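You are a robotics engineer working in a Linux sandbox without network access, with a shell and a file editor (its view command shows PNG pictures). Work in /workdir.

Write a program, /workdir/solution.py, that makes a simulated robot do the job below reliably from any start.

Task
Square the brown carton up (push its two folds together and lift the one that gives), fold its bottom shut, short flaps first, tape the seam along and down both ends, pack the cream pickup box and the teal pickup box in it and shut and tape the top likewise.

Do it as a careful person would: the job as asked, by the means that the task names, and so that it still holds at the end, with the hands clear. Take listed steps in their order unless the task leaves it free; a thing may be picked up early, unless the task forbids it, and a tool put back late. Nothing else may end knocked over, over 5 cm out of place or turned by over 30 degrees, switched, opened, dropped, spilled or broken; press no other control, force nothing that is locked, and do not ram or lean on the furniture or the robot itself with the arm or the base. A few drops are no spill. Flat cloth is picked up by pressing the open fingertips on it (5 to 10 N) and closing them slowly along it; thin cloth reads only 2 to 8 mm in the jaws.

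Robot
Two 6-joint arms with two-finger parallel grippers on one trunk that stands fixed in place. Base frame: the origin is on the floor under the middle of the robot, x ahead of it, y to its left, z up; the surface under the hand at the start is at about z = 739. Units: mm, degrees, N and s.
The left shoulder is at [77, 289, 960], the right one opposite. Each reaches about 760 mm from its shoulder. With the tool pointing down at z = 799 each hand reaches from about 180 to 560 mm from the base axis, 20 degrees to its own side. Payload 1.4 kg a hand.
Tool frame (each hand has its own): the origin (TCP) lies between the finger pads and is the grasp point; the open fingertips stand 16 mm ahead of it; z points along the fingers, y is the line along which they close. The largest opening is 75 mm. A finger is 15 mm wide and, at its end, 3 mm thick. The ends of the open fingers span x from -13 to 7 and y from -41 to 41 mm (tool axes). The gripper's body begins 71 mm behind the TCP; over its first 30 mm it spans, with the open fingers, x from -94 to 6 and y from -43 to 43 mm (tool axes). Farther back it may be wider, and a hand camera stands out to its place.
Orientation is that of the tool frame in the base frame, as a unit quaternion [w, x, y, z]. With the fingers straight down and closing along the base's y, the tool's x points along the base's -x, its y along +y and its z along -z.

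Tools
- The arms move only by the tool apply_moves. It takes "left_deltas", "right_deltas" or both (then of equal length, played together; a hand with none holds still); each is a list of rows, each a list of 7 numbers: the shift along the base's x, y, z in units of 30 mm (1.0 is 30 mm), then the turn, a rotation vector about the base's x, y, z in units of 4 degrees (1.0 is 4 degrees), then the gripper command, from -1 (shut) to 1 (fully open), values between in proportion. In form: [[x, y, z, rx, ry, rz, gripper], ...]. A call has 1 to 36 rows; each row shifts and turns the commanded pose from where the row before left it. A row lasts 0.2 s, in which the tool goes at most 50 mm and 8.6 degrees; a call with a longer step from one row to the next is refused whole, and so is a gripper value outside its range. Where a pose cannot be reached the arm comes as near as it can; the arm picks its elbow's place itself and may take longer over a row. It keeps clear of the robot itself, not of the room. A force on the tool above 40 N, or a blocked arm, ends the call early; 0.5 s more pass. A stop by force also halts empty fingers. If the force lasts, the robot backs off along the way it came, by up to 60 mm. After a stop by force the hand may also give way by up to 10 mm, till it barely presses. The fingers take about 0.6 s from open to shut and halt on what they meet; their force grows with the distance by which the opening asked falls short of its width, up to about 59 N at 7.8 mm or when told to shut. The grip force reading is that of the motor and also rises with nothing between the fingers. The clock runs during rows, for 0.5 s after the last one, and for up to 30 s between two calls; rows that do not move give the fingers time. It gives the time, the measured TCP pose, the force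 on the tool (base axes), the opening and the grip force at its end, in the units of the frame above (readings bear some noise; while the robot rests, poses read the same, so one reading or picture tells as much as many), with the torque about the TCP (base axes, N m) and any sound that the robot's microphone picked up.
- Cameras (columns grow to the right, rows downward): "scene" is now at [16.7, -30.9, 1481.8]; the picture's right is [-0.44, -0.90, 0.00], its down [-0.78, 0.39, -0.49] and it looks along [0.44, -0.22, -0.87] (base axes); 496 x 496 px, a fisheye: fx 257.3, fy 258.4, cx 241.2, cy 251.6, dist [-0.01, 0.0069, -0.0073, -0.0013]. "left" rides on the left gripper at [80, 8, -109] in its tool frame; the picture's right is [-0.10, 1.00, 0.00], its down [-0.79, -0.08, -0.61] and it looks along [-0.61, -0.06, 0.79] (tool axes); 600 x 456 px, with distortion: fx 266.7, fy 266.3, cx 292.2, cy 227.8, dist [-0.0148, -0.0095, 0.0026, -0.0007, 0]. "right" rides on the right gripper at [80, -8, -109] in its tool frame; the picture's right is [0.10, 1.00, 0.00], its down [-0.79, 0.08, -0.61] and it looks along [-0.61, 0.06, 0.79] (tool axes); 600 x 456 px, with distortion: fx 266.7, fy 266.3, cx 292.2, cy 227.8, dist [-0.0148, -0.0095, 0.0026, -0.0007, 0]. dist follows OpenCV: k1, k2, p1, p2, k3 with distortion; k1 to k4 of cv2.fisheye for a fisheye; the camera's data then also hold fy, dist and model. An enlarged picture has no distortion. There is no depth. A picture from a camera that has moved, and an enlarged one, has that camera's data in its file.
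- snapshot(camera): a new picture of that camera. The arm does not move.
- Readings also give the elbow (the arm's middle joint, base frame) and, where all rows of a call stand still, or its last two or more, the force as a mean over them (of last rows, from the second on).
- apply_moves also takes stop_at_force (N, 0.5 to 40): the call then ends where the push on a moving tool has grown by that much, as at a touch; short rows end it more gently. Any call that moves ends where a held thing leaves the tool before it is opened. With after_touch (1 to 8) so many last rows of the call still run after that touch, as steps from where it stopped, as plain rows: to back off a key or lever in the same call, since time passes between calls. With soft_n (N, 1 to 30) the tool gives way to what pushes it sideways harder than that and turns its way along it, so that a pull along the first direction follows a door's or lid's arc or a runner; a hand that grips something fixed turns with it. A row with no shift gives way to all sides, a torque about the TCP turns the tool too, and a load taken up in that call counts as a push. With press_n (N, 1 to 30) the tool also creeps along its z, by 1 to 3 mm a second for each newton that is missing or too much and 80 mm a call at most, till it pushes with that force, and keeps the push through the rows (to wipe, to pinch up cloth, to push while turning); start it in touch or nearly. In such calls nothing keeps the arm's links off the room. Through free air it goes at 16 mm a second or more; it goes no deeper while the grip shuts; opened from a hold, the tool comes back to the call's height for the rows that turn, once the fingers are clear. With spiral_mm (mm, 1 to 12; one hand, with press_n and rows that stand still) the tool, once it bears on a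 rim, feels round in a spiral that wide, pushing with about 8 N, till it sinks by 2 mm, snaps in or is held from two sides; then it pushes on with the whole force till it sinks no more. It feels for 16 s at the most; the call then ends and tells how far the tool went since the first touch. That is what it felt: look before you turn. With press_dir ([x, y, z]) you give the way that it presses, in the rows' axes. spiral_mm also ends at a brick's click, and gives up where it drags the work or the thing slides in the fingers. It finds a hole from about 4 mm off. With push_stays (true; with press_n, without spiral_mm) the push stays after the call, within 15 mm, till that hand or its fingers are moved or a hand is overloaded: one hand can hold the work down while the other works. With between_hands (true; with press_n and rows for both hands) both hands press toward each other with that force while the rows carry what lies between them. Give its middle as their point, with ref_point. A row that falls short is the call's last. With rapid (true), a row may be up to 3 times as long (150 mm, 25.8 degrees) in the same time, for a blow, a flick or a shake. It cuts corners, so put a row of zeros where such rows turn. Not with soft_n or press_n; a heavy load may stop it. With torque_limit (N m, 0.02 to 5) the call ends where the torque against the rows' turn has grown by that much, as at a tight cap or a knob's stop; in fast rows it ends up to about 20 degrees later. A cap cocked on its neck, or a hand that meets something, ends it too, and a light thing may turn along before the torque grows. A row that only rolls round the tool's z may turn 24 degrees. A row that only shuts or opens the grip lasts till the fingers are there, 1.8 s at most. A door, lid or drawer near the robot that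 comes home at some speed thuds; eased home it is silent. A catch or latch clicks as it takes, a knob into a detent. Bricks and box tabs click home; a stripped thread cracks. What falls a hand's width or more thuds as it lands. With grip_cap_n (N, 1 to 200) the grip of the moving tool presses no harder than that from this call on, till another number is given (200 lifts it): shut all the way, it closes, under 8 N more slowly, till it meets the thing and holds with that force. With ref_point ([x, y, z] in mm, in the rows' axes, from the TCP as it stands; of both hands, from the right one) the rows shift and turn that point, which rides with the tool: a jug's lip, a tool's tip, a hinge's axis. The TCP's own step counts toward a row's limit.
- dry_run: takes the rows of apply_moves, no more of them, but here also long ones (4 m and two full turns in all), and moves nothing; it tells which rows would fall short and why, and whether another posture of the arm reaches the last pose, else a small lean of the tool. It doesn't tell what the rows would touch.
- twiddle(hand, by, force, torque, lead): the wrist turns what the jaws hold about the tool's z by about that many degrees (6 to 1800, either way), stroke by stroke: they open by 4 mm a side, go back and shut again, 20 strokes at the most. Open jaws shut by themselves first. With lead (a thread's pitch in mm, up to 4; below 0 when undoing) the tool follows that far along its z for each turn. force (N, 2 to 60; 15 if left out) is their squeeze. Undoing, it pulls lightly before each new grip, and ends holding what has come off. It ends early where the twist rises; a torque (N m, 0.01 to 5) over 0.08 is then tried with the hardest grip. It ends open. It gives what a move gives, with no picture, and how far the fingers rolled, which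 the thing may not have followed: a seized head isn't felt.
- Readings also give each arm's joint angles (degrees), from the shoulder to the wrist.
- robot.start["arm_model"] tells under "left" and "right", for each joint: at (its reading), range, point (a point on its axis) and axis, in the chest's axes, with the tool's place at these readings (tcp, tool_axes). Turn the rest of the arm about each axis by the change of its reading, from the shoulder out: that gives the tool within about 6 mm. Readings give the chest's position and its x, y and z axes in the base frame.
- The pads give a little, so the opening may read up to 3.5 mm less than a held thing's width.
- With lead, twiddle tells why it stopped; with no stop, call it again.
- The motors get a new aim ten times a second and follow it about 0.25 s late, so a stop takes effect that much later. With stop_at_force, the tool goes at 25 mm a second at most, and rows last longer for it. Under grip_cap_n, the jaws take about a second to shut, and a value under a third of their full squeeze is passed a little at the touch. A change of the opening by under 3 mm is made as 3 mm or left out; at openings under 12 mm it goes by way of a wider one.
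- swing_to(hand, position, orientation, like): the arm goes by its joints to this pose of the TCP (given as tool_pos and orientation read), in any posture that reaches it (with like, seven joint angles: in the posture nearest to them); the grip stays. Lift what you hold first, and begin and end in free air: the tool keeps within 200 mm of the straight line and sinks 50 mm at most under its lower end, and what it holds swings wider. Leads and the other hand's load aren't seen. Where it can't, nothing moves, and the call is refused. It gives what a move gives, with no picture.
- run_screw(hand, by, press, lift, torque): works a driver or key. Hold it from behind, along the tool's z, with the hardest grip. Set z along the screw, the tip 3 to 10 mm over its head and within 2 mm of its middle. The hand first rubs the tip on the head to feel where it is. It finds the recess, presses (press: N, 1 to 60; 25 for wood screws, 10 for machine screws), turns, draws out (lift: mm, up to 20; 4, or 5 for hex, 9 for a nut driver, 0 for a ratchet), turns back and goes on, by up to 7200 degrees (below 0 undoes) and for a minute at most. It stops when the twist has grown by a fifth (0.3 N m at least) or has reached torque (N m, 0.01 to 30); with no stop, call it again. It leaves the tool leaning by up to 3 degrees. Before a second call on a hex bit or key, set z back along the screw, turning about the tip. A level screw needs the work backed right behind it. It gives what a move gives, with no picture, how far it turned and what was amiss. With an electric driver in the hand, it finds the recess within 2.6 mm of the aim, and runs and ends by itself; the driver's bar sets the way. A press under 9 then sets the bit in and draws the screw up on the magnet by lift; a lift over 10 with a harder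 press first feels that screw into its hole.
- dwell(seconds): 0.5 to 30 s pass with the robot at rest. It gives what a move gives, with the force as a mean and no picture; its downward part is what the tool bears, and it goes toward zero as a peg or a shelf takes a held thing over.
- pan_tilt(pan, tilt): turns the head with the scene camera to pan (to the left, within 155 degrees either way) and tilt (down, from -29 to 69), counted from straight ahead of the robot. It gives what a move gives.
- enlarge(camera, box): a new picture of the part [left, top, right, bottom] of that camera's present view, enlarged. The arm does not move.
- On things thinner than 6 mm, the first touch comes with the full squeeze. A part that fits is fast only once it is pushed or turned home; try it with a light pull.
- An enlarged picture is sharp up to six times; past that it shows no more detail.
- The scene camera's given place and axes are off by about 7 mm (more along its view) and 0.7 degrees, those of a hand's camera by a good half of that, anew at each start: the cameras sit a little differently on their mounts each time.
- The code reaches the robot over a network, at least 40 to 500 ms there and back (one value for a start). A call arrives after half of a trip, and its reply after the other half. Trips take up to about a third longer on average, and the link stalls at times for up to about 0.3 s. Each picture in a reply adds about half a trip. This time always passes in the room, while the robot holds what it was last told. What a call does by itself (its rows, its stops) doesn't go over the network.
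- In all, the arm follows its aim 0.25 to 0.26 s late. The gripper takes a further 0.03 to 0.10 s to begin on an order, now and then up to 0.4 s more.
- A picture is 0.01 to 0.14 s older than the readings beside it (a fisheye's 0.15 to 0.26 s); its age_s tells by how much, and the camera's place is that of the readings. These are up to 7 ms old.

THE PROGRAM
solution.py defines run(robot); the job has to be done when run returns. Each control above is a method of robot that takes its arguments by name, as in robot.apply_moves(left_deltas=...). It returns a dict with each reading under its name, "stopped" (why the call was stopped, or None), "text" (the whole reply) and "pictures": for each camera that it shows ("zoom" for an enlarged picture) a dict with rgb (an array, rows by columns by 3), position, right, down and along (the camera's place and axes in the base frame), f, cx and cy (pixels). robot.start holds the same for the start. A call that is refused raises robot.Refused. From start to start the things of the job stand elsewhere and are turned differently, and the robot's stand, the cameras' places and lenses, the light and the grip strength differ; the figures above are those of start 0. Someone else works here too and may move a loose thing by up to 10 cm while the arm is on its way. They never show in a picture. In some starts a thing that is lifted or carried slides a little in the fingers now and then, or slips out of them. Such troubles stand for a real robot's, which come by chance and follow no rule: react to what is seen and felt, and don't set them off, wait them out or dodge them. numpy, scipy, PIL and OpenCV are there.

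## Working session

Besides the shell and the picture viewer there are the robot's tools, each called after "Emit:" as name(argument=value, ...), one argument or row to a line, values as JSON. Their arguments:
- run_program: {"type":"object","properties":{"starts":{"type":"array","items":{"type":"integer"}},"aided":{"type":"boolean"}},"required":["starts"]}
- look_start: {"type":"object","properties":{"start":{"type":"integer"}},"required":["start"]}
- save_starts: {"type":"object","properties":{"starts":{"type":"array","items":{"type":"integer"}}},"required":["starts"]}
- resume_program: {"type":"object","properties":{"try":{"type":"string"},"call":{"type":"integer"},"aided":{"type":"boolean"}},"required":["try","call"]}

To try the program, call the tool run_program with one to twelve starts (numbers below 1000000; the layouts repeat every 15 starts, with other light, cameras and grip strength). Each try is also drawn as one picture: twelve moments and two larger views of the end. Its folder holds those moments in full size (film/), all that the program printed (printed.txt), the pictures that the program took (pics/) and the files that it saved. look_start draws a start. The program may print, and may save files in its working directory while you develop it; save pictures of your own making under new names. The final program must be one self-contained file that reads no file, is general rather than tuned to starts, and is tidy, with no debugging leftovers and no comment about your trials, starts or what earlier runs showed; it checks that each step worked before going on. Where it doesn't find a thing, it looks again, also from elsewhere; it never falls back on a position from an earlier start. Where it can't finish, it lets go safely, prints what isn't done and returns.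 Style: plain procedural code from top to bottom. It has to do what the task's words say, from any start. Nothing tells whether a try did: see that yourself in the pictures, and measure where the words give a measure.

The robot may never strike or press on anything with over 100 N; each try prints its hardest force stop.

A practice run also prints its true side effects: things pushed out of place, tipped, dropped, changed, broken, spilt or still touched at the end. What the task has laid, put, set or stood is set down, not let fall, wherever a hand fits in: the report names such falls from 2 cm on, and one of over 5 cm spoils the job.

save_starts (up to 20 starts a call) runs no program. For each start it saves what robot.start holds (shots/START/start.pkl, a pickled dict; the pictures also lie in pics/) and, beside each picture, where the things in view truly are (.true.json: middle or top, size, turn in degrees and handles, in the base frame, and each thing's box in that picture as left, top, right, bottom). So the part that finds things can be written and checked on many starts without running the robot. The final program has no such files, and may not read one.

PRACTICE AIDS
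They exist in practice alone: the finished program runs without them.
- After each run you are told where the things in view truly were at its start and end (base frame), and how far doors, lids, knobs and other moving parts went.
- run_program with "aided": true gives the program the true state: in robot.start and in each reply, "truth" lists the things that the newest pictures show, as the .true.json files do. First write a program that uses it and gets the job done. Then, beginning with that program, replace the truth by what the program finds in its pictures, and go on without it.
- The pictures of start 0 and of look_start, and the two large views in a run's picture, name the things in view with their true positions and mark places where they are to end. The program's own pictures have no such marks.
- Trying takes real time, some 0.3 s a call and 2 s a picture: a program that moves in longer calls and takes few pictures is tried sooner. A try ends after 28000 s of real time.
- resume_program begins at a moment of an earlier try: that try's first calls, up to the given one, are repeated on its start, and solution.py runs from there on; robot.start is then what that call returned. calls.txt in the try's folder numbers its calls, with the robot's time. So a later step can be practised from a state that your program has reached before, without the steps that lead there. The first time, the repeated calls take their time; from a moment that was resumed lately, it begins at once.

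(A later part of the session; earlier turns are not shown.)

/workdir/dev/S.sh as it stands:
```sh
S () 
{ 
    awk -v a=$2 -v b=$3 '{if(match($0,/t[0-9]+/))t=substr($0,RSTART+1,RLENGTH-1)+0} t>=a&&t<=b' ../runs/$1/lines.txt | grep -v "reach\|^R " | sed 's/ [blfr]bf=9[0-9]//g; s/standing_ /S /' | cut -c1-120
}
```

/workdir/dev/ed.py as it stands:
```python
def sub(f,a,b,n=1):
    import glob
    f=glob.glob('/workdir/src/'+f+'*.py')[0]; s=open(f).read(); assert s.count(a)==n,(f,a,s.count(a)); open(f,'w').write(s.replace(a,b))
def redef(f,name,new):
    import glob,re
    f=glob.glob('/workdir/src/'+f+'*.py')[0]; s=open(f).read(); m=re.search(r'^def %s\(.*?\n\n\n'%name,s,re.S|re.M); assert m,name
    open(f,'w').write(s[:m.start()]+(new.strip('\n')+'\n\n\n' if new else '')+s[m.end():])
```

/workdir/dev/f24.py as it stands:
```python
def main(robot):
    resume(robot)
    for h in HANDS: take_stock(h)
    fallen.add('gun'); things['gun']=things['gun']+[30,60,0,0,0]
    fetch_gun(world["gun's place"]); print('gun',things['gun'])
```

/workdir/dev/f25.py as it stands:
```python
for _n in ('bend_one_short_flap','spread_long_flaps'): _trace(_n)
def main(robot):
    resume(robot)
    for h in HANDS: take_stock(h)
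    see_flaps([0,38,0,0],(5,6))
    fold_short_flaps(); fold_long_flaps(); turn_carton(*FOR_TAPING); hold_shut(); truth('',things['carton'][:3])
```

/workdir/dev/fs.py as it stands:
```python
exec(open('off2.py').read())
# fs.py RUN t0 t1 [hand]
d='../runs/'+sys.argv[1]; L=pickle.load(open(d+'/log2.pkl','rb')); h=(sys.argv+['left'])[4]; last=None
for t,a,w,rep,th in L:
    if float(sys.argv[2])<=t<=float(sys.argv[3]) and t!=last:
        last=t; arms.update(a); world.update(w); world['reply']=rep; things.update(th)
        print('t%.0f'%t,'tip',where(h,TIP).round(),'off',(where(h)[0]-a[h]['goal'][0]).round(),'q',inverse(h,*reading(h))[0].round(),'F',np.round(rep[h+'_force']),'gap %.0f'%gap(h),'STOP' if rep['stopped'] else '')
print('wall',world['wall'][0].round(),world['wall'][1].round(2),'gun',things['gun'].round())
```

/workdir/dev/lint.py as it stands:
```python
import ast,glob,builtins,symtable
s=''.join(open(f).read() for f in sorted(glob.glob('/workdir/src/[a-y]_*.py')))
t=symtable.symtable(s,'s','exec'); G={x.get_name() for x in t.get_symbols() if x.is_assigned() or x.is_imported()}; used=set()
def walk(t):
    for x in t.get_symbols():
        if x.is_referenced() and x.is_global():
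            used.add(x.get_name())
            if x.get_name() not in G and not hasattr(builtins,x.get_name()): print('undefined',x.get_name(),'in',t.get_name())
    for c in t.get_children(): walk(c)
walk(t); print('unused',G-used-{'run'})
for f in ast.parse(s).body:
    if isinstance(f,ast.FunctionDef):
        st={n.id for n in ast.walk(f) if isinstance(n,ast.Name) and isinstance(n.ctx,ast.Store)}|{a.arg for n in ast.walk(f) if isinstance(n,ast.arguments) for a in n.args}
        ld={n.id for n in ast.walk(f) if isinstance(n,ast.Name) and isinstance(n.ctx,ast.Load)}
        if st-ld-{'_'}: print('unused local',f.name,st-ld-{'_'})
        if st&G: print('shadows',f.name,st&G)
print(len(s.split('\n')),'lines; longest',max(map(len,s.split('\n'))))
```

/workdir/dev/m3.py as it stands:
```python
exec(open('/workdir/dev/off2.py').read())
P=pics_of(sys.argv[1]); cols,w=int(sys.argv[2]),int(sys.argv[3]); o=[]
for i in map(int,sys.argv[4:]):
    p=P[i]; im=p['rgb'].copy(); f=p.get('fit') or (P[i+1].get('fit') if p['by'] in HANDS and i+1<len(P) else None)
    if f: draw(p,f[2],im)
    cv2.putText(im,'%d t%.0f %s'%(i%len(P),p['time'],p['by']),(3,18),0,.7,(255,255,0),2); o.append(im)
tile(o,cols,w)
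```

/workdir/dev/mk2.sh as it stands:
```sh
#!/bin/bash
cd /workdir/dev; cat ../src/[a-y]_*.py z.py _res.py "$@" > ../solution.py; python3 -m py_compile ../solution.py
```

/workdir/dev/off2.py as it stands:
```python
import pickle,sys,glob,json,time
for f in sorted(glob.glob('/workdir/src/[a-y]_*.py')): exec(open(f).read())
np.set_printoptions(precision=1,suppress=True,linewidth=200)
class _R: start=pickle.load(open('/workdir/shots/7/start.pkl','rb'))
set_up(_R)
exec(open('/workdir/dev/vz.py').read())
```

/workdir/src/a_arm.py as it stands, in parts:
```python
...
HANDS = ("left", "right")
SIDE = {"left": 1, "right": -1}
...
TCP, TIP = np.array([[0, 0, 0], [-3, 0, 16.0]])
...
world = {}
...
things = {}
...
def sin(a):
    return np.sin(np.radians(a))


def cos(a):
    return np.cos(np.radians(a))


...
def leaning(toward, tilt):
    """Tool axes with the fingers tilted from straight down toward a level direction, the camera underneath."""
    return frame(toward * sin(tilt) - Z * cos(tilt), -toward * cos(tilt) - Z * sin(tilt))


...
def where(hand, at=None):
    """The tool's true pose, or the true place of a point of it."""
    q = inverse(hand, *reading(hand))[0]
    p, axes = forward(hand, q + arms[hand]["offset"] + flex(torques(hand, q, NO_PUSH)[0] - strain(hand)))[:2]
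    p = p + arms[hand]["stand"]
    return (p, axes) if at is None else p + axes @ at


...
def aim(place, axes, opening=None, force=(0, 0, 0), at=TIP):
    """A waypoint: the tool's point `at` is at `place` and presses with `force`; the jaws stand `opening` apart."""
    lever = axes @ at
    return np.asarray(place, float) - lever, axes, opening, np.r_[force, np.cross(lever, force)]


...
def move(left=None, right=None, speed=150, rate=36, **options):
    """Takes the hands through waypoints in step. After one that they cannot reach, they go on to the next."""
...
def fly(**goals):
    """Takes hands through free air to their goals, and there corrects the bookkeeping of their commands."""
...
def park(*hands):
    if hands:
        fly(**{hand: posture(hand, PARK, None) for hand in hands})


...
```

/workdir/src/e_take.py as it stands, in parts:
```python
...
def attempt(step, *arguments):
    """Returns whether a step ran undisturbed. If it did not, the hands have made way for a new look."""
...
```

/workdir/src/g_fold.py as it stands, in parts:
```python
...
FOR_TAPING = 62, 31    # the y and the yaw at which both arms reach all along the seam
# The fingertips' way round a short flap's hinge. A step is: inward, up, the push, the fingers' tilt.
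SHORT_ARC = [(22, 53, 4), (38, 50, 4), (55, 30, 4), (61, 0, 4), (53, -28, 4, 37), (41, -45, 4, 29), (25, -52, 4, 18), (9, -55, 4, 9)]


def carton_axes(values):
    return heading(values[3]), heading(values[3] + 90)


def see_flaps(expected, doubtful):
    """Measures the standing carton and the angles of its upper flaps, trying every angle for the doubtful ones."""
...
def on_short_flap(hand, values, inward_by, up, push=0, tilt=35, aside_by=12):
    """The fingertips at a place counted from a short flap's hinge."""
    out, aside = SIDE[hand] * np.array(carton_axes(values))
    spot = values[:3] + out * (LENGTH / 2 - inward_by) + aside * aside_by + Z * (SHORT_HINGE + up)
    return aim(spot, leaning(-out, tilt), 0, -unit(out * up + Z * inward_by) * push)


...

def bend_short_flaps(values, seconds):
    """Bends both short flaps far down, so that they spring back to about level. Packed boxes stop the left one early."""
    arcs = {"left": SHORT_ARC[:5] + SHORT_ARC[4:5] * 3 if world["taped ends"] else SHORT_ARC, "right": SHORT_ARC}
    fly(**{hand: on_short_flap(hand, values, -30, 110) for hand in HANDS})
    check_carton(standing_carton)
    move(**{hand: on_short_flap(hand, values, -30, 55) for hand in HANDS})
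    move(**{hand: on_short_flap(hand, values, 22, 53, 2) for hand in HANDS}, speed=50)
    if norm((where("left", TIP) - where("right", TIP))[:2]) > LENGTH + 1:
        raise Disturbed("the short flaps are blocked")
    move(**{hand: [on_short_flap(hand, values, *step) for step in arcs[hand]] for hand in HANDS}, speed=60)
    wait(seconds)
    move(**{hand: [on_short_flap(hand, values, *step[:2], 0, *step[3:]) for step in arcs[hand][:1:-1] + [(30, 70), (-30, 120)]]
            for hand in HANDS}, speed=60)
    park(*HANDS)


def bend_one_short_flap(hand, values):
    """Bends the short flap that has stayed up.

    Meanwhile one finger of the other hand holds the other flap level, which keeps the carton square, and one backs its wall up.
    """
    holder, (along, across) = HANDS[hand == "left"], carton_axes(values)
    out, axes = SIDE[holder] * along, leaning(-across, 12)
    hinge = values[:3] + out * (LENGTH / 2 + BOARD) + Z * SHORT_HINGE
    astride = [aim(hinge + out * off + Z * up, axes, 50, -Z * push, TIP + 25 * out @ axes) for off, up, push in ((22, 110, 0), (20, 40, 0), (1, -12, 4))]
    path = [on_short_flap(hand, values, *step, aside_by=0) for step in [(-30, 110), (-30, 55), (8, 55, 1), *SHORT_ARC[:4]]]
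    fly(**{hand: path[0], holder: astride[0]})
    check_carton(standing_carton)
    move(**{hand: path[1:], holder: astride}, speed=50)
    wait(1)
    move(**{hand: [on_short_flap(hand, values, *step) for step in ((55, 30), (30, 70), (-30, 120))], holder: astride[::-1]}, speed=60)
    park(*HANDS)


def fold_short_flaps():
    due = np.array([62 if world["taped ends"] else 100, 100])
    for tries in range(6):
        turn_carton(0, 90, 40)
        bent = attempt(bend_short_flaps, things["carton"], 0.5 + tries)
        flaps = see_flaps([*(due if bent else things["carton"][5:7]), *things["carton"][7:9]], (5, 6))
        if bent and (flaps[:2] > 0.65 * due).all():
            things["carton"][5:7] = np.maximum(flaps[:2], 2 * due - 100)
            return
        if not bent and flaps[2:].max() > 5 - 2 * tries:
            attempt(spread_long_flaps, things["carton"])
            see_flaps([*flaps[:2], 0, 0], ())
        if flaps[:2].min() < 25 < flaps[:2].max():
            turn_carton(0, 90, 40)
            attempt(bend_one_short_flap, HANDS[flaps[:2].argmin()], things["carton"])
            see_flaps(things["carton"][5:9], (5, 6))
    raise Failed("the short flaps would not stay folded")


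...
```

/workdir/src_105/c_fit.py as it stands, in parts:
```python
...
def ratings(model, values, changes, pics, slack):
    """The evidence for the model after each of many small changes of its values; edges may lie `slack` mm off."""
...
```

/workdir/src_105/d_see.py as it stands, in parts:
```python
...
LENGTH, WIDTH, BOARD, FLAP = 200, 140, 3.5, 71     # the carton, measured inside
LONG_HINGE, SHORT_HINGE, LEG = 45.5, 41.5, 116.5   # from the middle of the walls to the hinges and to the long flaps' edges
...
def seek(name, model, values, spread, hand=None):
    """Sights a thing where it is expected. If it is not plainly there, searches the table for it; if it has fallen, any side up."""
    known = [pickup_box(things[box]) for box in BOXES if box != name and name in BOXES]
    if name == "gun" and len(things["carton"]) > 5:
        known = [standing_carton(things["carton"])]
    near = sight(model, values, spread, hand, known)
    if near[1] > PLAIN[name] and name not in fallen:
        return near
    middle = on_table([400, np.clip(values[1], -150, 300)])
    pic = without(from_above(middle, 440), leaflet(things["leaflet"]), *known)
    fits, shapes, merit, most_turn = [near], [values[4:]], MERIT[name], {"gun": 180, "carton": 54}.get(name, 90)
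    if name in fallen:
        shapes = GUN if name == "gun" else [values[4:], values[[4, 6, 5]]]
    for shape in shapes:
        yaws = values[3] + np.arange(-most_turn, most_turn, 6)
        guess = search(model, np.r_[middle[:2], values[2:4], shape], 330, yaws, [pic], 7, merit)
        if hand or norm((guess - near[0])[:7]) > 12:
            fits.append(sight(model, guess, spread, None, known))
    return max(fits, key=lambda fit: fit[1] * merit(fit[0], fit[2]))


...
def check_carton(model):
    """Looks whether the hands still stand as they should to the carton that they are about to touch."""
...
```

```bash
cd /workdir/dev; cat > /tmp/e.py <<'EOF'
from ed import *
redef('g','bend_one_short_flap','''def bend_one_short_flap(hand, values):
    """Bends the short flap that has stayed up, steering the slippery fingertips along their arc.

    Meanwhile one finger of the other hand holds the other flap level, which keeps the carton square, and one backs its wall up.
    """
    holder, (along, across) = HANDS[hand == "left"], carton_axes(values)
    out, axes, steer = SIDE[holder] * along, leaning(-across, 12), np.zeros(3)
    astride = [aim(values[:3] + out * (LENGTH / 2 + BOARD + off) + Z * (SHORT_HINGE + up), axes, 50, -Z * push, TIP + 25 * out @ axes)
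               for off, up, push in ((22, 110, 0), (20, 40, 0), (1, -12, 4))]
    way_in = [on_short_flap(hand, values, *step, aside_by=0) for step in ((-30, 110), (-30, 55), (0, 57, 1))]
    fly(**{hand: way_in[0], holder: astride[0]})
    check_carton(standing_carton)
    move(**{hand: way_in, holder: astride}, speed=50)
    for angle in range(0, 92, 7):
        due = on_short_flap(hand, values, 57 * sin(angle), 57 * cos(angle), min(4, angle / 3), aside_by=0)
        move(**{hand: (due[0] + steer, *due[1:])}, speed=60)
        steer = np.clip(steer + 0.8 * (due[0] + due[1] @ TIP - where(hand, TIP)), -35, 35)
    way_out = [on_short_flap(hand, values, *step, aside_by=0) for step in ((55, 30), (30, 70), (-30, 120))]
    move(**{hand: way_out, holder: astride[::-1]}, speed=60)
    park(*HANDS)
''')
sub('g','''# The fingertips' way round a short flap's hinge. A step is: inward, up, the push, the fingers' tilt.
SHORT_ARC = [(22, 53, 4), (38, 50, 4), (55, 30, 4), (61, 0, 4), (53, -28, 4, 37), (41, -45, 4, 29), (25, -52, 4, 18), (9, -55, 4, 9)]
''','')
sub('g','''def bend_short_flaps(values, seconds):''','''def bend_short_flaps(values, push, seconds):''')
sub('g','''    arcs = {"left": SHORT_ARC[:5] + SHORT_ARC[4:5] * 3 if world["taped ends"] else SHORT_ARC, "right": SHORT_ARC}
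''','''    arc = [(22, 53, push), (38, 50, push), (55, 30, push), (61, 0, push), (53, -28, 4, 37), (41, -45, 4, 29), (25, -52, 4, 18), (9, -55, 4, 9)]
    arcs = {"left": arc[:5] + arc[4:5] * 3 if world["taped ends"] else arc, "right": arc}
''')
sub('g','things["carton"], 0.5 + tries)','things["carton"], 4.5 + min(tries, 3), 0.5 + tries)')
EOF
python3 - < /tmp/e.py; python3 lint.py | tail -1; cp _res110.py _res.py; ./mk2.sh f25.py
```

```text
1999 lines; longest 166
```

Emit:
resume_program(
  try="108_start110",
  call=168,
  aided=true,
)

```text
start 110: the program ran to its end; ended at 568 s after 95 calls; force stops 0; side effects: carton front bottom is still touched; carton back bottom is still touched; picture: runs/118_start110/film.png
truly, at the start (base frame, mm): brown carton middle [472.0, 170.0, 743.0], turned -86.0 degrees; cream pickup box middle [444.0, -193.0, 758.0], turned -173.0 degrees; brown carton inside top [432.0, 168.0, 815.0], turned -86.0 degrees; teal pickup box middle [463.0, -338.0, 758.0], turned 180.0 degrees; brown carton back bottom flap middle [400.0, 25.0, 752.0], turned to 0.0 degrees (shut 90.0, open 0.0); red tape gun middle [544.0, 435.0, 770.0], turned -6.0 degrees; brown carton back wall middle [481.0, 31.0, 752.0], turned to 178.0 degrees (shut 90.0, open 0.0); brown carton left bottom flap middle [393.0, 195.0, 749.0], turned to 0.0 degrees (shut 90.0, open 0.0); brown carton back top flap middle [562.0, 36.0, 752.0], turned to 0.0 degrees (shut 90.0, open 0.0); brown carton left wall middle [470.0, 200.0, 749.0], turned to 2.0 degrees (shut 90.0, open 0.0); brown carton front bottom flap middle [391.0, 165.0, 743.0], turned to 0.0 degrees (shut 90.0, open 0.0); brown carton left top flap middle [547.0, 205.0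, 749.0], turned to 0.0 degrees (shut 90.0, open 0.0)
truly, at the end (base frame, mm): brown carton middle [348.0, 123.0, 858.0], turned -150.0 degrees; cream pickup box middle [504.0, -248.0, 758.0], turned -173.0 degrees; brown carton inside top [383.0, 61.0, 897.0], turned -150.0 degrees; brown carton front bottom flap middle [365.0, 92.0, 903.0], turned to 90.7 degrees (shut 90.0, open 0.0); brown carton back bottom flap middle [402.0, 29.0, 908.0], turned to 82.7 degrees (shut 90.0, open 0.0); brown carton left bottom flap middle [441.0, 94.0, 895.0], turned to 96.1 degrees (shut 90.0, open 0.0); brown carton right bottom flap middle [326.0, 28.0, 896.0], turned to 96.0 degrees (shut 90.0, open 0.0); brown carton left wall middle [472.0, 111.0, 858.0], turned to 90.1 degrees (shut 90.0, open 0.0); brown carton back wall middle [419.0, -1.0, 857.0], turned to 89.9 degrees (shut 90.0, open 0.0); brown carton right wall middle [295.0, 10.0, 858.0], turned to 90.1 degrees (shut 90.0, open 0.0); brown carton front top flap middle [347.0, 124.0, 776.0], turned to -1.2 degrees (shut 90.0, open 0.0); brown carton left top flap middle [472.0, 111.0, 780.0], turned to 0.0 degrees (shut 90.0, open 0.0); brown carton back top flap middle [417.0, 2.0, 776.0], turned to 6.3 degrees (shut 90.0, open 0.0); brown carton right top flap middle [295.0, 10.0, 780.0], turned to -0.0 degrees (shut 90.0, open 0.0); red tape gun middle [602.0, 378.0, 770.0], turned -56.0 degrees; carton leaflet middle [761.0, -11.0, 874.0], turned -106.0 degrees
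truly, parts that move: brown carton back bottom flap turns from 90 (shut) to 0 (open) degrees: 0 at the start, -1.5 to 88 on the way, 82.7 at the end; brown carton back wall turns from 90 (shut) to 0 (open) degrees: 178 at the start, 87.4 to 178 on the way, 89.9 at the end; brown carton left bottom flap turns from 90 (shut) to 0 (open) degrees: 0 at the start, -0.9 to 167.5 on the way, 96.1 at the end; brown carton back top flap turns from 90 (shut) to 0 (open) degrees: 0 at the start, -2.2 to 6.3 on the way, 6.3 at the end; brown carton left wall turns from 90 (shut) to 0 (open) degrees: 2 at the start, 2 to 92.6 on the way, 90.1 at the end; brown carton front bottom flap turns from 90 (shut) to 0 (open) degrees: 0 at the start, 0 to 90.7 on the way, 90.7 at the end; brown carton left top flap turns from 90 (shut) to 0 (open) degrees: 0 at the start, 0 to 0 on the way, 0 at the end; brown carton right bottom flap turns from 90 (shut) to 0 (open) degrees: 38.3 at the start, 37.3 to 167.3 on the way, 96 at the end
[]
```

```bash
cd /workdir/dev; . S.sh; S 118_start110 360 700 | head -40
```

```text
t367 #3 S 376 3 852 93 86 1 39 6 -3 1 -1 1 1 0.38 lw=86 rbf=38
> t367 bend_short_flaps 
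t372 #4 S 376 3 852 93 86 1 39 6 -2 1 -1 0 1 0.38 lw=86 rbf=38
t392 #5 S 379 -83 852 101 85 100 100 9 -4 1 -1 1 2 0.40 rbf=37
t392 #6 S 379 -83 852 101 85 -2 38 9 -3 1 -1 1 2 0.40 rbf=37
> t392 carry_by_flaps 
t400 #7 S 379 -82 852 101 85 -3 38 9 -3 1 -2 0 2 0.32 lw=85 rbf=37
t415 #9 S 380 2 852 93 87 0 38 2 -2 1 -1 -1 0 0.37 lw=86 rbf=37
> t415 bend_one_short_flap left
t421 #10 S 381 2 852 93 86 0 38 2 -1 1 -1 -1 1 0.38 lw=86 rbf=37
t446 #11 S 376 -5 852 93 90 8 39 4 -4 1 -1 -0 1 0.31 lbf=51 lw=90 rbf=63
t446 #13 S 377 -5 852 93 90 8 39 5 -4 1 -1 -0 2 0.32 lbf=51 lw=90 rbf=63
t446 #15 S 377 -5 852 93 90 51 63 4 -3 2 -1 -1 2 0.37 lbf=51 lw=90 rbf=63
> t446 bend_short_flaps 
t461 #16 S 377 -6 852 93 90 51 64 4 -3 2 -1 -1 2 0.38 lbf=51 lw=90 rbf=63
t482 #17 S 380 -4 852 93 88 96 98 5 -3 2 -1 -1 2 0.41 lw=88
t482 #18 S 380 -4 852 93 88 94 96 5 -4 2 -1 -1 2 0.44 lw=88
> t482 carry_by_end_walls 
t490 #19 S 380 -4 852 93 88 99 100 5 -4 2 -1 -1 2 0.39 lw=88
t505 #20 S 380 65 852 32 93 97 95 0 -1 2 -0 -0 1 0.39 lw=93
> t505 crease_long_flaps 
t510 #21 S 380 65 852 32 93 97 94 0 -0 2 -0 -0 1 0.39 lw=93
t548 #22 S 374 66 852 29 91 92 94 53 52 3 -0 1 1 0.45 bbf=52 fbf=53 lw=90
t548 #23 S 375 66 852 29 91 95 94 54 52 3 -1 1 1 0.44 bbf=52 fbf=53 lw=90
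> t548 hold_shut 
t557 #24 S 375 66 852 29 91 94 94 54 52 2 -0 1 1 0.45 bbf=52 fbf=53 lw=90
t564 #25 S 380 53 852 29 90 95 90 86 83 2 -0 -1 1 0.45 bbf=83 btf=6 lw=90
t564 #26 S 381 54 852 29 91 96 91 87 82 2 -1 -1 1 0.43 bbf=83 btf=6 lw=90
  T  bbf=83 btf=6 lw=90 C [348 123 858] yaw -150.0 tilt 90
```

```bash
cd /workdir/dev; cat > /tmp/e.py <<'EOF'
from ed import *
sub('g','''            attempt(bend_one_short_flap, HANDS[flaps[:2].argmin()], things["carton"])
            see_flaps(things["carton"][5:9], (5, 6))''','''            attempt(bend_one_short_flap, HANDS[flaps[:2].argmin()], things["carton"])
            see_flaps([55, 55, *things["carton"][7:9]], (5, 6))''')
sub('d','''    return max(fits, key=lambda fit: fit[1] * merit(fit[0], fit[2]))
''','''
    def support(fit):
        edges_in_view = ratings(model, fit[0], np.zeros((1, len(values))), [fit[2]], 0)[1] if name == "gun" else 1
        return fit[1] * merit(fit[0], fit[2]) * edges_in_view ** 0.8

    return max(fits, key=support)
''')
EOF
python3 - < /tmp/e.py; python3 lint.py | tail -1; cp _res111.py _res.py; ./mk2.sh f24.py; cat ../src/h_tape.py
```

```text
2004 lines; longest 166
# ---------------------------------------------------------------- taping

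# Stretches of the gun's roller. A step is: along the seam, above it, the handle's lean, the push along the seam, the push downward.
UP_THE_NEAR_END = [(-134, -56, 0), (-115, -56, 0, 2), (-115, -56, 0, 7.5)], [(-115, -40, 0, 8)], [(-115, -26, 0, 8)]
OVER_THE_EDGE = [(-115, -15, 0, 2.5), (-116, -5, 0, 1), (-110, 22, 0), (-82, 20, 0)], [(-82, 12, 0, 0, 3)]
ONTO_THE_SEAM = [(-80, 12, 0, 0, 9)], [(-55, 11, 5, 0, 9)]
ALONG_THE_SEAM = [(0, 11, 20, 0, 9)], [(60, 10, 34, 0, 8)], [(62, 14, 35)]
OFF_THE_SEAM = [(62, 10, 35, 0, 8), (80, 10, 39, 0, 8)], [(95, 10, 42, 0, 7), (104, 12, 45), (128, 10, 48)]
DOWN_THE_FAR_END = [(126, -30, 50), (114, -32, 50, -2), (114, -32, 50, -6.5)], [(114, -64, 50, -6.5)]
CUTTING_OFF = [(114, -68, 46, -3), (120, -70, 33, -3), (140, -66, 33), (155, 50, 30)]


def seam_middle(values):
    return values[:3] + Z * (LONG_HINGE + BOARD)


def on_seam(values, along_by, past, up, push=0):
    """The right fingers with their slanted backs across the seam and their tips past it."""
    along, across = carton_axes(values)
    spot = seam_middle(values) + along * along_by + across * past + Z * up
    return aim(spot, frame(leaning(heading(116 + min(0, past) / 8), 39)[:, 2], Z), 0, -Z * push, HEEL)


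def hold_shut():
    """Presses both long flaps flat with the right hand, and leaves it there."""
    values = things["carton"]
    fly(right=on_seam(values, 10, -30, 80))
    check_carton(standing_carton)
    move(right=on_seam(values, 10, 42, 70))
    move(right=[on_seam(values, 10, *step) for step in ((42, 45, 2), (34, 30, 6), (26, 15, 9), (22, 2, 12), (22, 0, 17))], speed=30)
    if see_flaps([93, 93, 88, 85], ())[2:].min() < 72:
        raise Disturbed("the long flaps did not go down")


def in_hand(values):
    """The gun's place and axes in the tool frame, for its shift and its turn between the fingers."""
    p, axes = gun_grasp(np.array([0, 0, -GUN_HEIGHT, 0, 0]))[:2]
    held = turn(values[3] * Y) @ axes.T
    return values[:3] - held @ p, held


def roller_in_hand():
    place, axes = in_hand(things["held gun"])
    return place + axes @ ROLLER


def held_gun(values):
    return placed(placed(GUN[0], *in_hand(values)), *where("left"))


def rolling(values, along_by, up, lean, forth=0, down=0, aside=0):
    """The gun's roller at a place counted from the seam's middle. At the near end the handle leans away from the right arm."""
    along, across = carton_axes(values)
    sway = np.interp(along_by, [-110, -85], [7, 0])
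    axes = turn(lean * across - sway * along) @ np.column_stack([-Z, -along, across]) @ in_hand(things["held gun"])[1].T
    return aim(seam_middle(values) + along * along_by + Z * up + across * aside, axes, 0, along * forth - Z * down, roller_in_hand())


def see_gun(spread=(6, 2, 0, 4)):
    """Measures how the gun sits in the fingers; once it is lifted, it can slide along its handle and turn."""
    if gap("left") < 12:
        after_stop("(left hand) found that the gun has left the tool", False)
    pics = [hand_corrected(look_from("left"), arms["left"])]
    starts = [things["held gun"] + [creep, 0, 0, 0] for creep in (0, 15, 30)]
    things["held gun"], _ = max((refine(held_gun, start, spread, pics) for start in starts), key=lambda fit: fit[1])
    arms["left"]["load"] = gun_load(*in_hand(things["held gun"]))


def take_gun():
    take("gun")
    things["held gun"] = np.zeros(4)
    see_gun((4, 2, 4, 0))
    move(left=shifted("left", Z * 170), speed=80)
    fly(left=rolling(things["carton"], 20, 10, 15, aside=200))


def put_gun_down():
    goal = things["gun"]
    fly(left=raised(gun_grasp(goal), 170))
    see_gun()
    place, axes = in_hand(things["held gun"])
    let_go("left", aim(goal[:3] + Z * GUN_HEIGHT, turn(goal[3] * Z) @ axes.T, at=place))


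def run_roller(stretches, steer):
    """Takes the roller along stretches, shifted by `steer`, which grows by how far the pressed roller strays.

    Returns how often tape was heard to come off the roll.
    """
    rips = 0
    for steps in stretches:
        path = [rolling(things["carton"], *step) for step in steps]
        move(left=[(p + steer, *rest) for p, *rest in path], speed=40)
        p, axes, _, push = path[-1]
        miss = p + axes @ roller_in_hand() - where("left", roller_in_hand())
        if norm(miss) > 28:
            raise Disturbed("the roller has run off its way")
        if norm(push[:3]) > 5:
            steer += 0.7 * np.clip(miss - unit(push[:3]) * (miss @ unit(push[:3])), -12, 12) * [1, 1, 0]
        rips += str(world["reply"].get("heard")).count("rip")
    return rips


def roll_on_wall(stretches, steer):
    """Rolls over an end wall, and again if no tape was heard to come off."""
    along_by, up, lean, _ = stretches[-1][-1]
    if not run_roller(stretches, steer):
        run_roller([[(1.12 * along_by, up, lean)], *stretches], steer - heading(things["carton"][3]) * along_by / 8)


def lay_tape():
    """Rolls one strip up the near end, along the seam and down the far end, while the right hand steadies the carton."""
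    values, along, steer = things["carton"], heading(things["carton"][3]), np.zeros(3)
    move(left=[rolling(values, -40, 45, 12, aside=130), rolling(values, -105, 35, 5, aside=45), rolling(values, -132, 20, 0, aside=20)])
    see_gun()
    roll_on_wall(UP_THE_NEAR_END, steer)
    for up in (-22, -18, -14, -10):
        if where("left", roller_in_hand())[2] < seam_middle(values)[2] - 20:
            run_roller([[(-115, up, 0, 8)]], steer)
    values[:3] += along * max(0, (where("left", roller_in_hand()) - values[:3]) @ along + 113)
    run_roller(OVER_THE_EDGE + ONTO_THE_SEAM, steer)
    move(right=[on_seam(values, 10, 22, 15), on_seam(values, 0, -120, 30)], speed=80)
    run_roller(ALONG_THE_SEAM, steer)
    see_gun()
    move(right=[on_seam(values, -45, 22, 30), on_seam(values, -45, 22, 0), on_seam(values, -45, 22, 0, 17)], speed=80)
    run_roller(OFF_THE_SEAM, steer)
    roll_on_wall(DOWN_THE_FAR_END, steer - along * (steer @ along))
    move(left=[rolling(values, *step) for step in CUTTING_OFF], speed=40)
    move(right=[on_seam(values, -45, 22, 0), on_seam(values, -45, 22, 60)], speed=80)


def tape_tint(pic, spots):
    """How much more orange than the card both halves of the strip are, at spots of its middle line."""
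    across, pic = carton_axes(things["carton"])[1], {**pic, "rgb": cv2.blur(np.float32(pic["rgb"]), (3, 3))}
    shades = colours(pic, np.array(spots)[:, None] + np.outer(np.r_[-54:-36:2, -17:-8, 9:18, 38:56:2], across)) @ [1, 0, -1]
    right_card, right, left, left_card = np.median(shades.reshape(-1, 4, 9), 2).T
    return np.minimum(right - right_card, left - left_card)


def seam_taped():
    """Looks at the seam and the near end from the head, and at the far end from the left hand."""
    see_flaps([93, 93, 90, 90], ())
    values = things["carton"]
    middle, along = seam_middle(values), heading(values[3])
    near, far = ([middle + side * along * (LENGTH / 2 + BOARD) - Z * down for down in (18, 36, 46)] for side in (-1, 1))
    if tape_tint(look(middle, 150), near + [middle + along * by for by in range(-90, 91, 15)]).min() < 0.05:
        return False
    fly(left=aim(middle + along * 160, leaning(-Y, 54), 0))
    found = tape_tint(hand_corrected(look_from("left"), arms["left"]), far).min() > 0.05
    park("left")
    return found


def tape_seam():
    hold_shut()
    take_gun()
    lay_tape()
    park("right")
    put_gun_down()


def fetch_gun(place):
    """Brings the fallen gun back to its place, with the carton out of the way."""
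    turn_carton(FOR_TAPING[0] - 85, FOR_TAPING[1])
    see_thing("gun")
    shift_thing("gun", place)
    see_flaps(things["carton"][5:9], ())


def shut_and_tape():
    """Folds the long flaps down over the short ones and tapes them."""
    fold_long_flaps()
    for _ in range(7):
        make_room(["gun"])
        turn_carton(*FOR_TAPING)
        gun_place = things["gun"]
        attempt(tape_seam)
        went_down = things["carton"][7:9].min() >= 72
        taped = went_down and seam_taped()
        if not taped:
            see_flaps(things["carton"][5:9], (7, 8))
        if "gun" in fallen:
            fetch_gun(gun_place)
        if taped:
            things["carton"][7:9] = 90
            world["taped ends"] += 1
            return
        if not went_down:
            fold_long_flaps()
    raise Failed("the seam could not be taped")
```

Emit:
resume_program(
  try="108_start111",
  call=267,
  aided=true,
)

```text
start 111: the program ran to its end; ended at 989 s after 226 calls; force stops 0; side effects: none; picture: runs/119_start111/film.png
truly, at the start (base frame, mm): brown carton middle [410.0, 173.0, 750.0], turned -76.0 degrees; cream pickup box middle [389.0, -229.0, 766.0], turned -162.0 degrees; brown carton inside top [372.0, 163.0, 822.0], turned -76.0 degrees; teal pickup box middle [500.0, -225.0, 766.0], turned 55.0 degrees; brown carton left bottom flap middle [328.0, 184.0, 756.0], turned to 0.0 degrees (shut 90.0, open 0.0); brown carton left wall middle [403.0, 202.0, 756.0], turned to 2.0 degrees (shut 90.0, open 0.0); brown carton front bottom flap middle [331.0, 153.0, 750.0], turned to 0.0 degrees (shut 90.0, open 0.0); brown carton left top flap middle [478.0, 220.0, 756.0], turned to 0.0 degrees (shut 90.0, open 0.0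); brown carton front top flap middle [489.0, 192.0, 750.0], turned to 0.0 degrees (shut 90.0, open 0.0); brown carton back bottom flap middle [364.0, 17.0, 759.0], turned to 0.0 degrees (shut 90.0, open 0.0); brown carton back wall middle [443.0, 37.0, 759.0], turned to 178.0 degrees (shut 90.0, open 0.0); brown carton right bottom flap middle [375.0, -11.0, 753.0], turned to -0.0 degrees (shut 90.0, open 0.0); brown carton right wall middle [450.0, 7.0, 753.0], turned to 2.0 degrees (shut 90.0, open 0.0); brown carton back top flap middle [522.0, 56.0, 759.0], turned to 0.0 degrees (shut 90.0, open 0.0); brown carton right top flap middle [525.0, 26.0, 753.0], turned to -0.0 degrees (shut 90.0, open 0.0); yellow jack plug middle [558.0, -413.0, 790.0], turned -88.0 degrees
truly, at the end (base frame, mm): brown carton middle [340.0, 40.0, 865.0], turned -147.0 degrees; cream pickup box middle [390.0, -299.0, 766.0], turned -162.0 degrees; brown carton inside top [379.0, -21.0, 904.0], turned -147.0 degrees; teal pickup box middle [523.0, -267.0, 766.0], turned 55.0 degrees; green jack plug middle [556.0, -353.0, 790.0], turned -88.0 degrees; yellow jack plug middle [558.0, -413.0, 790.0], turned -88.0 degrees; red tape gun middle [416.0, 518.0, 777.0], turned -10.0 degrees; red jack plug middle [561.0, -473.0, 790.0], turned -88.0 degrees; brown carton back wall middle [419.0, -81.0, 865.0], turned to 89.6 degrees (shut 90.0, open 0.0); brown carton back bottom flap middle [400.0, -51.0, 910.0], turned to 90.2 degrees (shut 90.0, open 0.0); brown carton right bottom flap middle [323.0, -56.0, 903.0], turned to 96.3 degrees (shut 90.0, open 0.0); brown carton right wall middle [294.0, -75.0, 865.0], turned to 90.4 degrees (shut 90.0, open 0.0); brown carton front bottom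 flap middle [360.0, 10.0, 910.0], turned to 90.7 degrees (shut 90.0, open 0.0); brown carton left bottom flap middle [436.0, 15.0, 904.0], turned to 94.9 degrees (shut 90.0, open 0.0); brown carton back top flap middle [419.0, -81.0, 784.0], turned to 0.1 degrees (shut 90.0, open 0.0); brown carton left wall middle [465.0, 34.0, 865.0], turned to 90.4 degrees (shut 90.0, open 0.0)
truly, parts that move: brown carton left bottom flap turns from 90 (shut) to 0 (open) degrees: 0 at the start, 0 to 94.9 on the way, 94.9 at the end; brown carton left wall turns from 90 (shut) to 0 (open) degrees: 2 at the start, 2 to 90.4 on the way, 90.4 at the end; brown carton front bottom flap turns from 90 (shut) to 0 (open) degrees: 0 at the start, 0 to 90.7 on the way, 90.7 at the end; brown carton left top flap turns from 90 (shut) to 0 (open) degrees: 0 at the start, 0 to 0 on the way, 0 at the end; brown carton front top flap turns from 90 (shut) to 0 (open) degrees: 0 at the start, 0 to 1.3 on the way, 1.3 at the end; brown carton back bottom flap turns from 90 (shut) to 0 (open) degrees: 0 at the start, 0 to 90.2 on the way, 90.2 at the end; brown carton back wall turns from 90 (shut) to 0 (open) degrees: 178 at the start, 89.6 to 178 on the way, 89.6 at the end; brown carton right bottom flap turns from 90 (shut) to 0 (open) degrees: -0 at the start, -0 to 96.3 on the way, 96.3 at the end
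[]
```

```bash
cd /workdir/dev; . S.sh; S 119_start111 0 2000 | head -70
```

```text
t533 #0 lying_gun 339 597 744 11 0 0.27 T 10 90 z794
t533 #2 lying_gun 422 639 744 -151 -90 0.30 T 10 90 z794
t533 #3 lying_gun 561 589 744 144 0 0.26 T 10 90 z794
t533 #4 lying_gun 457 640 744 -162 90 0.27 T 10 90 z794
t533 #5 lying_gun 350 637 744 26 180 0.23 T 10 90 z794
t533 #6 lying_gun 310 515 744 57 270 0.31 T 10 90 z794
t553 #7 lying_gun 340 598 744 10 0 0.28 T 10 90 z794
t553 #9 lying_gun 428 640 744 -150 -90 0.32 T 10 90 z794
t553 #10 lying_gun 564 720 744 204 0 0.24 T 10 90 z794
t553 #11 lying_gun 353 635 744 10 90 0.36 T 10 90 z794
t553 #12 lying_gun 323 620 744 23 180 0.24 T 10 90 z794
t553 #13 lying_gun 378 557 744 54 270 0.30 T 10 90 z794
> t553 carry gun
t574 #14 lying_gun 359 624 742 18 90 0.30 T 10 90 z794
t574 #16 lying_gun 371 531 745 41 90 0.24 T 10 90 z794
t581 #17 lying_gun 353 634 744 10 90 0.37 T 10 90 z794
t581 #19 lying_gun 352 633 746 10 90 0.37 T 10 90 z794
t589 #20 lying_gun 359 626 741 18 90 0.31 T 10 90 z794
t589 #22 lying_gun 370 530 745 41 90 0.24 T 10 90 z794
t597 #23 lying_gun 353 635 743 10 90 0.35 T 10 90 z794
t597 #25 lying_gun 353 634 745 10 90 0.37 T 10 90 z794
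t605 #26 lying_gun 357 635 744 10 90 0.35 T 10 90 z794
t605 #28 lying_gun 387 541 744 39 90 0.25 T 10 90 z794
t628 #29 lying_gun 403 317 744 26 90 0.37 T 27 90 z794
t628 #31 lying_gun 556 407 744 -143 -90 0.36 T 27 90 z794
t628 #32 lying_gun 399 311 744 22 0 0.19 T 27 90 z794
t628 #33 lying_gun 416 332 744 28 180 0.23 T 27 90 z794
t628 #34 lying_gun 406 302 744 36 270 0.35 T 27 90 z794
> t628 carry gun
t647 #35 lying_gun 407 317 741 28 90 0.37 T 27 90 z794
t647 #37 lying_gun 494 372 747 -152 90 0.34 T 27 90 z794
t667 #38 lying_gun 397 315 744 25 90 0.39 T 25 90 z794
t667 #40 lying_gun 551 401 744 -144 -90 0.36 T 25 90 z794
t667 #41 lying_gun 387 306 744 21 0 0.19 T 25 90 z794
t667 #42 lying_gun 406 325 744 28 180 0.25 T 25 90 z794
t667 #43 lying_gun 397 296 744 36 270 0.35 T 25 90 z794
> t667 roll_gun 
t686 #44 lying_gun 395 313 744 26 90 0.38 T 25 90 z794
t686 #46 lying_gun 400 317 743 25 90 0.49 T 25 90 z794
t700 #47 lying_gun 405 311 746 27 90 0.48 T 27 90 z794
t708 #48 lying_gun 414 313 742 28 90 0.33 T 27 90 z794
t708 #50 lying_gun 497 366 745 -153 90 0.28 T 27 90 z794
t716 #51 lying_gun 409 315 743 26 90 0.38 T 27 90 z794
t721 #53 lying_gun 410 315 744 27 90 0.48 T 27 90 z794
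t732 #54 lying_gun 420 312 744 28 90 0.47 T 28 90 z794
t742 #55 lying_gun 425 310 746 29 90 0.46 T 30 90 z794
!!! back_out t749 the gun could not be gripped
t754 #56 lying_gun 428 310 744 31 90 0.43 T 30 90 z794
t754 #58 lying_gun 580 403 744 -144 -90 0.44 T 30 90 z794
t754 #59 lying_gun 419 297 744 18 0 0.20 T 30 90 z794
t754 #60 lying_gun 593 382 744 -160 180 0.25 T 30 90 z794
t754 #61 lying_gun 477 340 744 33 270 0.44 T 30 90 z794
> t754 carry gun
t773 #62 lying_gun 433 310 740 32 90 0.35 T 30 90 z794
t773 #64 lying_gun 508 357 744 -151 90 0.27 T 30 90 z794
t792 #65 lying_gun 388 311 744 24 90 0.37 T 25 90 z794
t792 #67 lying_gun 544 396 744 -144 -90 0.35 T 25 90 z794
t792 #68 lying_gun 369 294 744 23 0 0.19 T 25 90 z794
t792 #69 lying_gun 400 320 744 28 180 0.24 T 25 90 z794
t792 #70 lying_gun 389 288 744 37 270 0.34 T 25 90 z794
> t792 roll_gun 
t810 #71 lying_gun 394 309 743 26 90 0.37 T 25 90 z794
t810 #73 lying_gun 394 313 743 25 90 0.57 T 25 90 z794
t822 #74 lying_gun 327 253 740 16 90 0.37 T 24 90 z794
t822 #76 lying_gun 399 315 745 25 90 0.46 T 24 90 z794
t828 #77 lying_gun 434 276 741 20 90 0.34 T 24 90 z794
t828 #79 lying_gun 191 88 745 87 90 0.24 T 24 90 z794
t835 #80 lying_gun 547 267 744 7 90 0.39 T 24 90 z794
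t835 #82 lying_gun 496 420 743 -149 90 0.21 T 24 90 z794
t851 #83 lying_gun 558 264 745 8 90 0.28 T 24 90 z794
```

```bash
cd /workdir/dev; . S.sh; S 119_start111 850 2000 | head -30; python3 fs.py 119_start111 686 735; python3 m3.py 119_start111 4 390 44 47 74 80
```

```text
t851 #83 lying_gun 558 264 745 8 90 0.28 T 24 90 z794
t851 #85 lying_gun 404 317 744 24 90 0.40 T 24 90 z794
!!! back_out t851 the gun could not be gripped
t862 #86 lying_gun 400 315 744 23 90 0.39 T 24 90 z794
t862 #88 lying_gun 555 398 744 -145 -90 0.35 T 24 90 z794
t862 #89 lying_gun 393 307 744 21 0 0.19 T 24 90 z794
t862 #90 lying_gun 409 322 744 28 180 0.24 T 24 90 z794
t862 #91 lying_gun 401 295 744 36 270 0.34 T 24 90 z794
> t862 carry gun
t880 #92 lying_gun 400 314 742 25 90 0.40 T 24 90 z794
t880 #94 lying_gun 474 358 745 -153 90 0.28 T 24 90 z794
t899 #95 lying_gun 388 313 744 25 90 0.38 T 25 90 z794
t899 #97 lying_gun 545 400 744 -144 -90 0.33 T 25 90 z794
t899 #98 lying_gun 384 304 744 22 0 0.19 T 25 90 z794
t899 #99 lying_gun 402 324 744 29 180 0.24 T 25 90 z794
t899 #100 lying_gun 393 297 744 36 270 0.35 T 25 90 z794
> t899 roll_gun 
t918 #101 lying_gun 393 313 745 26 90 0.39 T 25 90 z794
t918 #103 lying_gun 459 357 745 -152 90 0.29 T 25 90 z794
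t932 #104 lying_gun 400 310 746 27 90 0.48 T 28 90 z794
t947 #105 lying_gun 303 219 744 32 90 0.28 T 31 0 z777
t947 #107 lying_gun 496 340 744 -146 -90 0.35 T 31 0 z777
t947 #108 lying_gun 414 312 744 31 0 0.61 T 31 0 z777
t947 #109 lying_gun 590 402 744 202 90 0.28 T 31 0 z777
t947 #110 lying_gun 624 394 744 195 180 0.27 T 31 0 z777
t947 #111 lying_gun 398 315 744 34 270 0.34 T 31 0 z777
> t947 carry gun
t966 #112 lying_gun 414 313 744 30 0 0.50 T 31 0 z777
t982 #113 lying_gun 321 519 744 -10 0 0.51 T -10 0 z777
t986 #114 lying_gun 319 517 744 -10 0 0.57 T -10 0 z777
t686 tip [424. 325. 839.] off [ 3. -1.  4.] q [  4.  20. 109.  35.   4. -21.] F [-0.  0.  1.] gap 52 
t693 tip [416. 322. 762.] off [-3. -2. -2.] q [  4.  28. 118.  18.   4. -22.] F [0. 1. 1.] gap 52 
t695 tip [415. 324. 749.] off [-3. -0. -1.] q [  4.  30. 118.  15.   4. -22.] F [-1.  0.  6.] gap 52 
t697 tip [416. 324. 749.] off [-3. -0. -1.] q [  4.  30. 118.  15.   4. -22.] F [-1.  1.  4.] gap 46 
t699 tip [419. 322. 830.] off [ 0. -2. -5.] q [  4.  20. 112.  33.   4. -22.] F [-0.  0. -0.] gap 52 
t700 tip [419. 322. 830.] off [ 0. -2. -5.] q [  4.  20. 112.  33.   4. -22.] F [-0.  1. -0.] gap 52 
t704 tip [426. 323. 770.] off [-2. -0.  4.] q [  4.  29. 114.  22.   4. -23.] F [-0. -0.  1.] gap 52 
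t705 tip [429. 323. 762.] off [1. 0. 9.] q [  4.  30. 115.  19.   5. -23.] F [-1.  0.  3.] gap 52 
t707 tip [426. 324. 840.] off [-2.  1.  2.] q [  4.  21. 108.  36.   4. -23.] F [ 1.  0. -1.] gap 52 
t708 tip [426. 323. 840.] off [-2. -0.  2.] q [  4.  21. 108.  36.   4. -23.] F [-1. -0. -2.] gap 52 
t716 tip [ 382.  364. 1016.] off [ 2. -3.  3.] q [13.  5. 87. 69. -3. -1.] F [-0. -1. -1.] gap 52 
t721 tip [431. 332. 834.] off [-2.  6. -1.] q [  5.  22. 108.  34.   4. -21.] F [-1.  0.  1.] gap 52 
t724 tip [431. 323. 766.] off [-3. -3.  2.] q [  4.  30. 113.  21.   4. -23.] F [1. 1. 1.] gap 52 
t726 tip [433. 326. 753.] off [-1. -0.  2.] q [  4.  32. 114.  18.   5. -23.] F [-0.  0.  1.] gap 52 
t728 tip [433. 326. 752.] off [-0. -0.  2.] q [  4.  32. 114.  18.   5. -23.] F [1. 1. 0.] gap 46 
t730 tip [433. 326. 836.] off [-1. -1.  0.] q [  4.  22. 107.  36.   5. -23.] F [ 0. -0. -1.] gap 52 
t732 tip [433. 326. 836.] off [-1. -1.  0.] q [  4.  22. 107.  36.   5. -23.] F [ 0.  0. -1.] gap 52 
t735 tip [440. 322. 766.] off [-3. -2.  1.] q [  4.  32. 110.  22.   5. -24.] F [-1.  1.  2.] gap 52 
wall [425. 708. 744.] [-0.  1.  0.] gun [420. 312. 744.  28.  90.]
```

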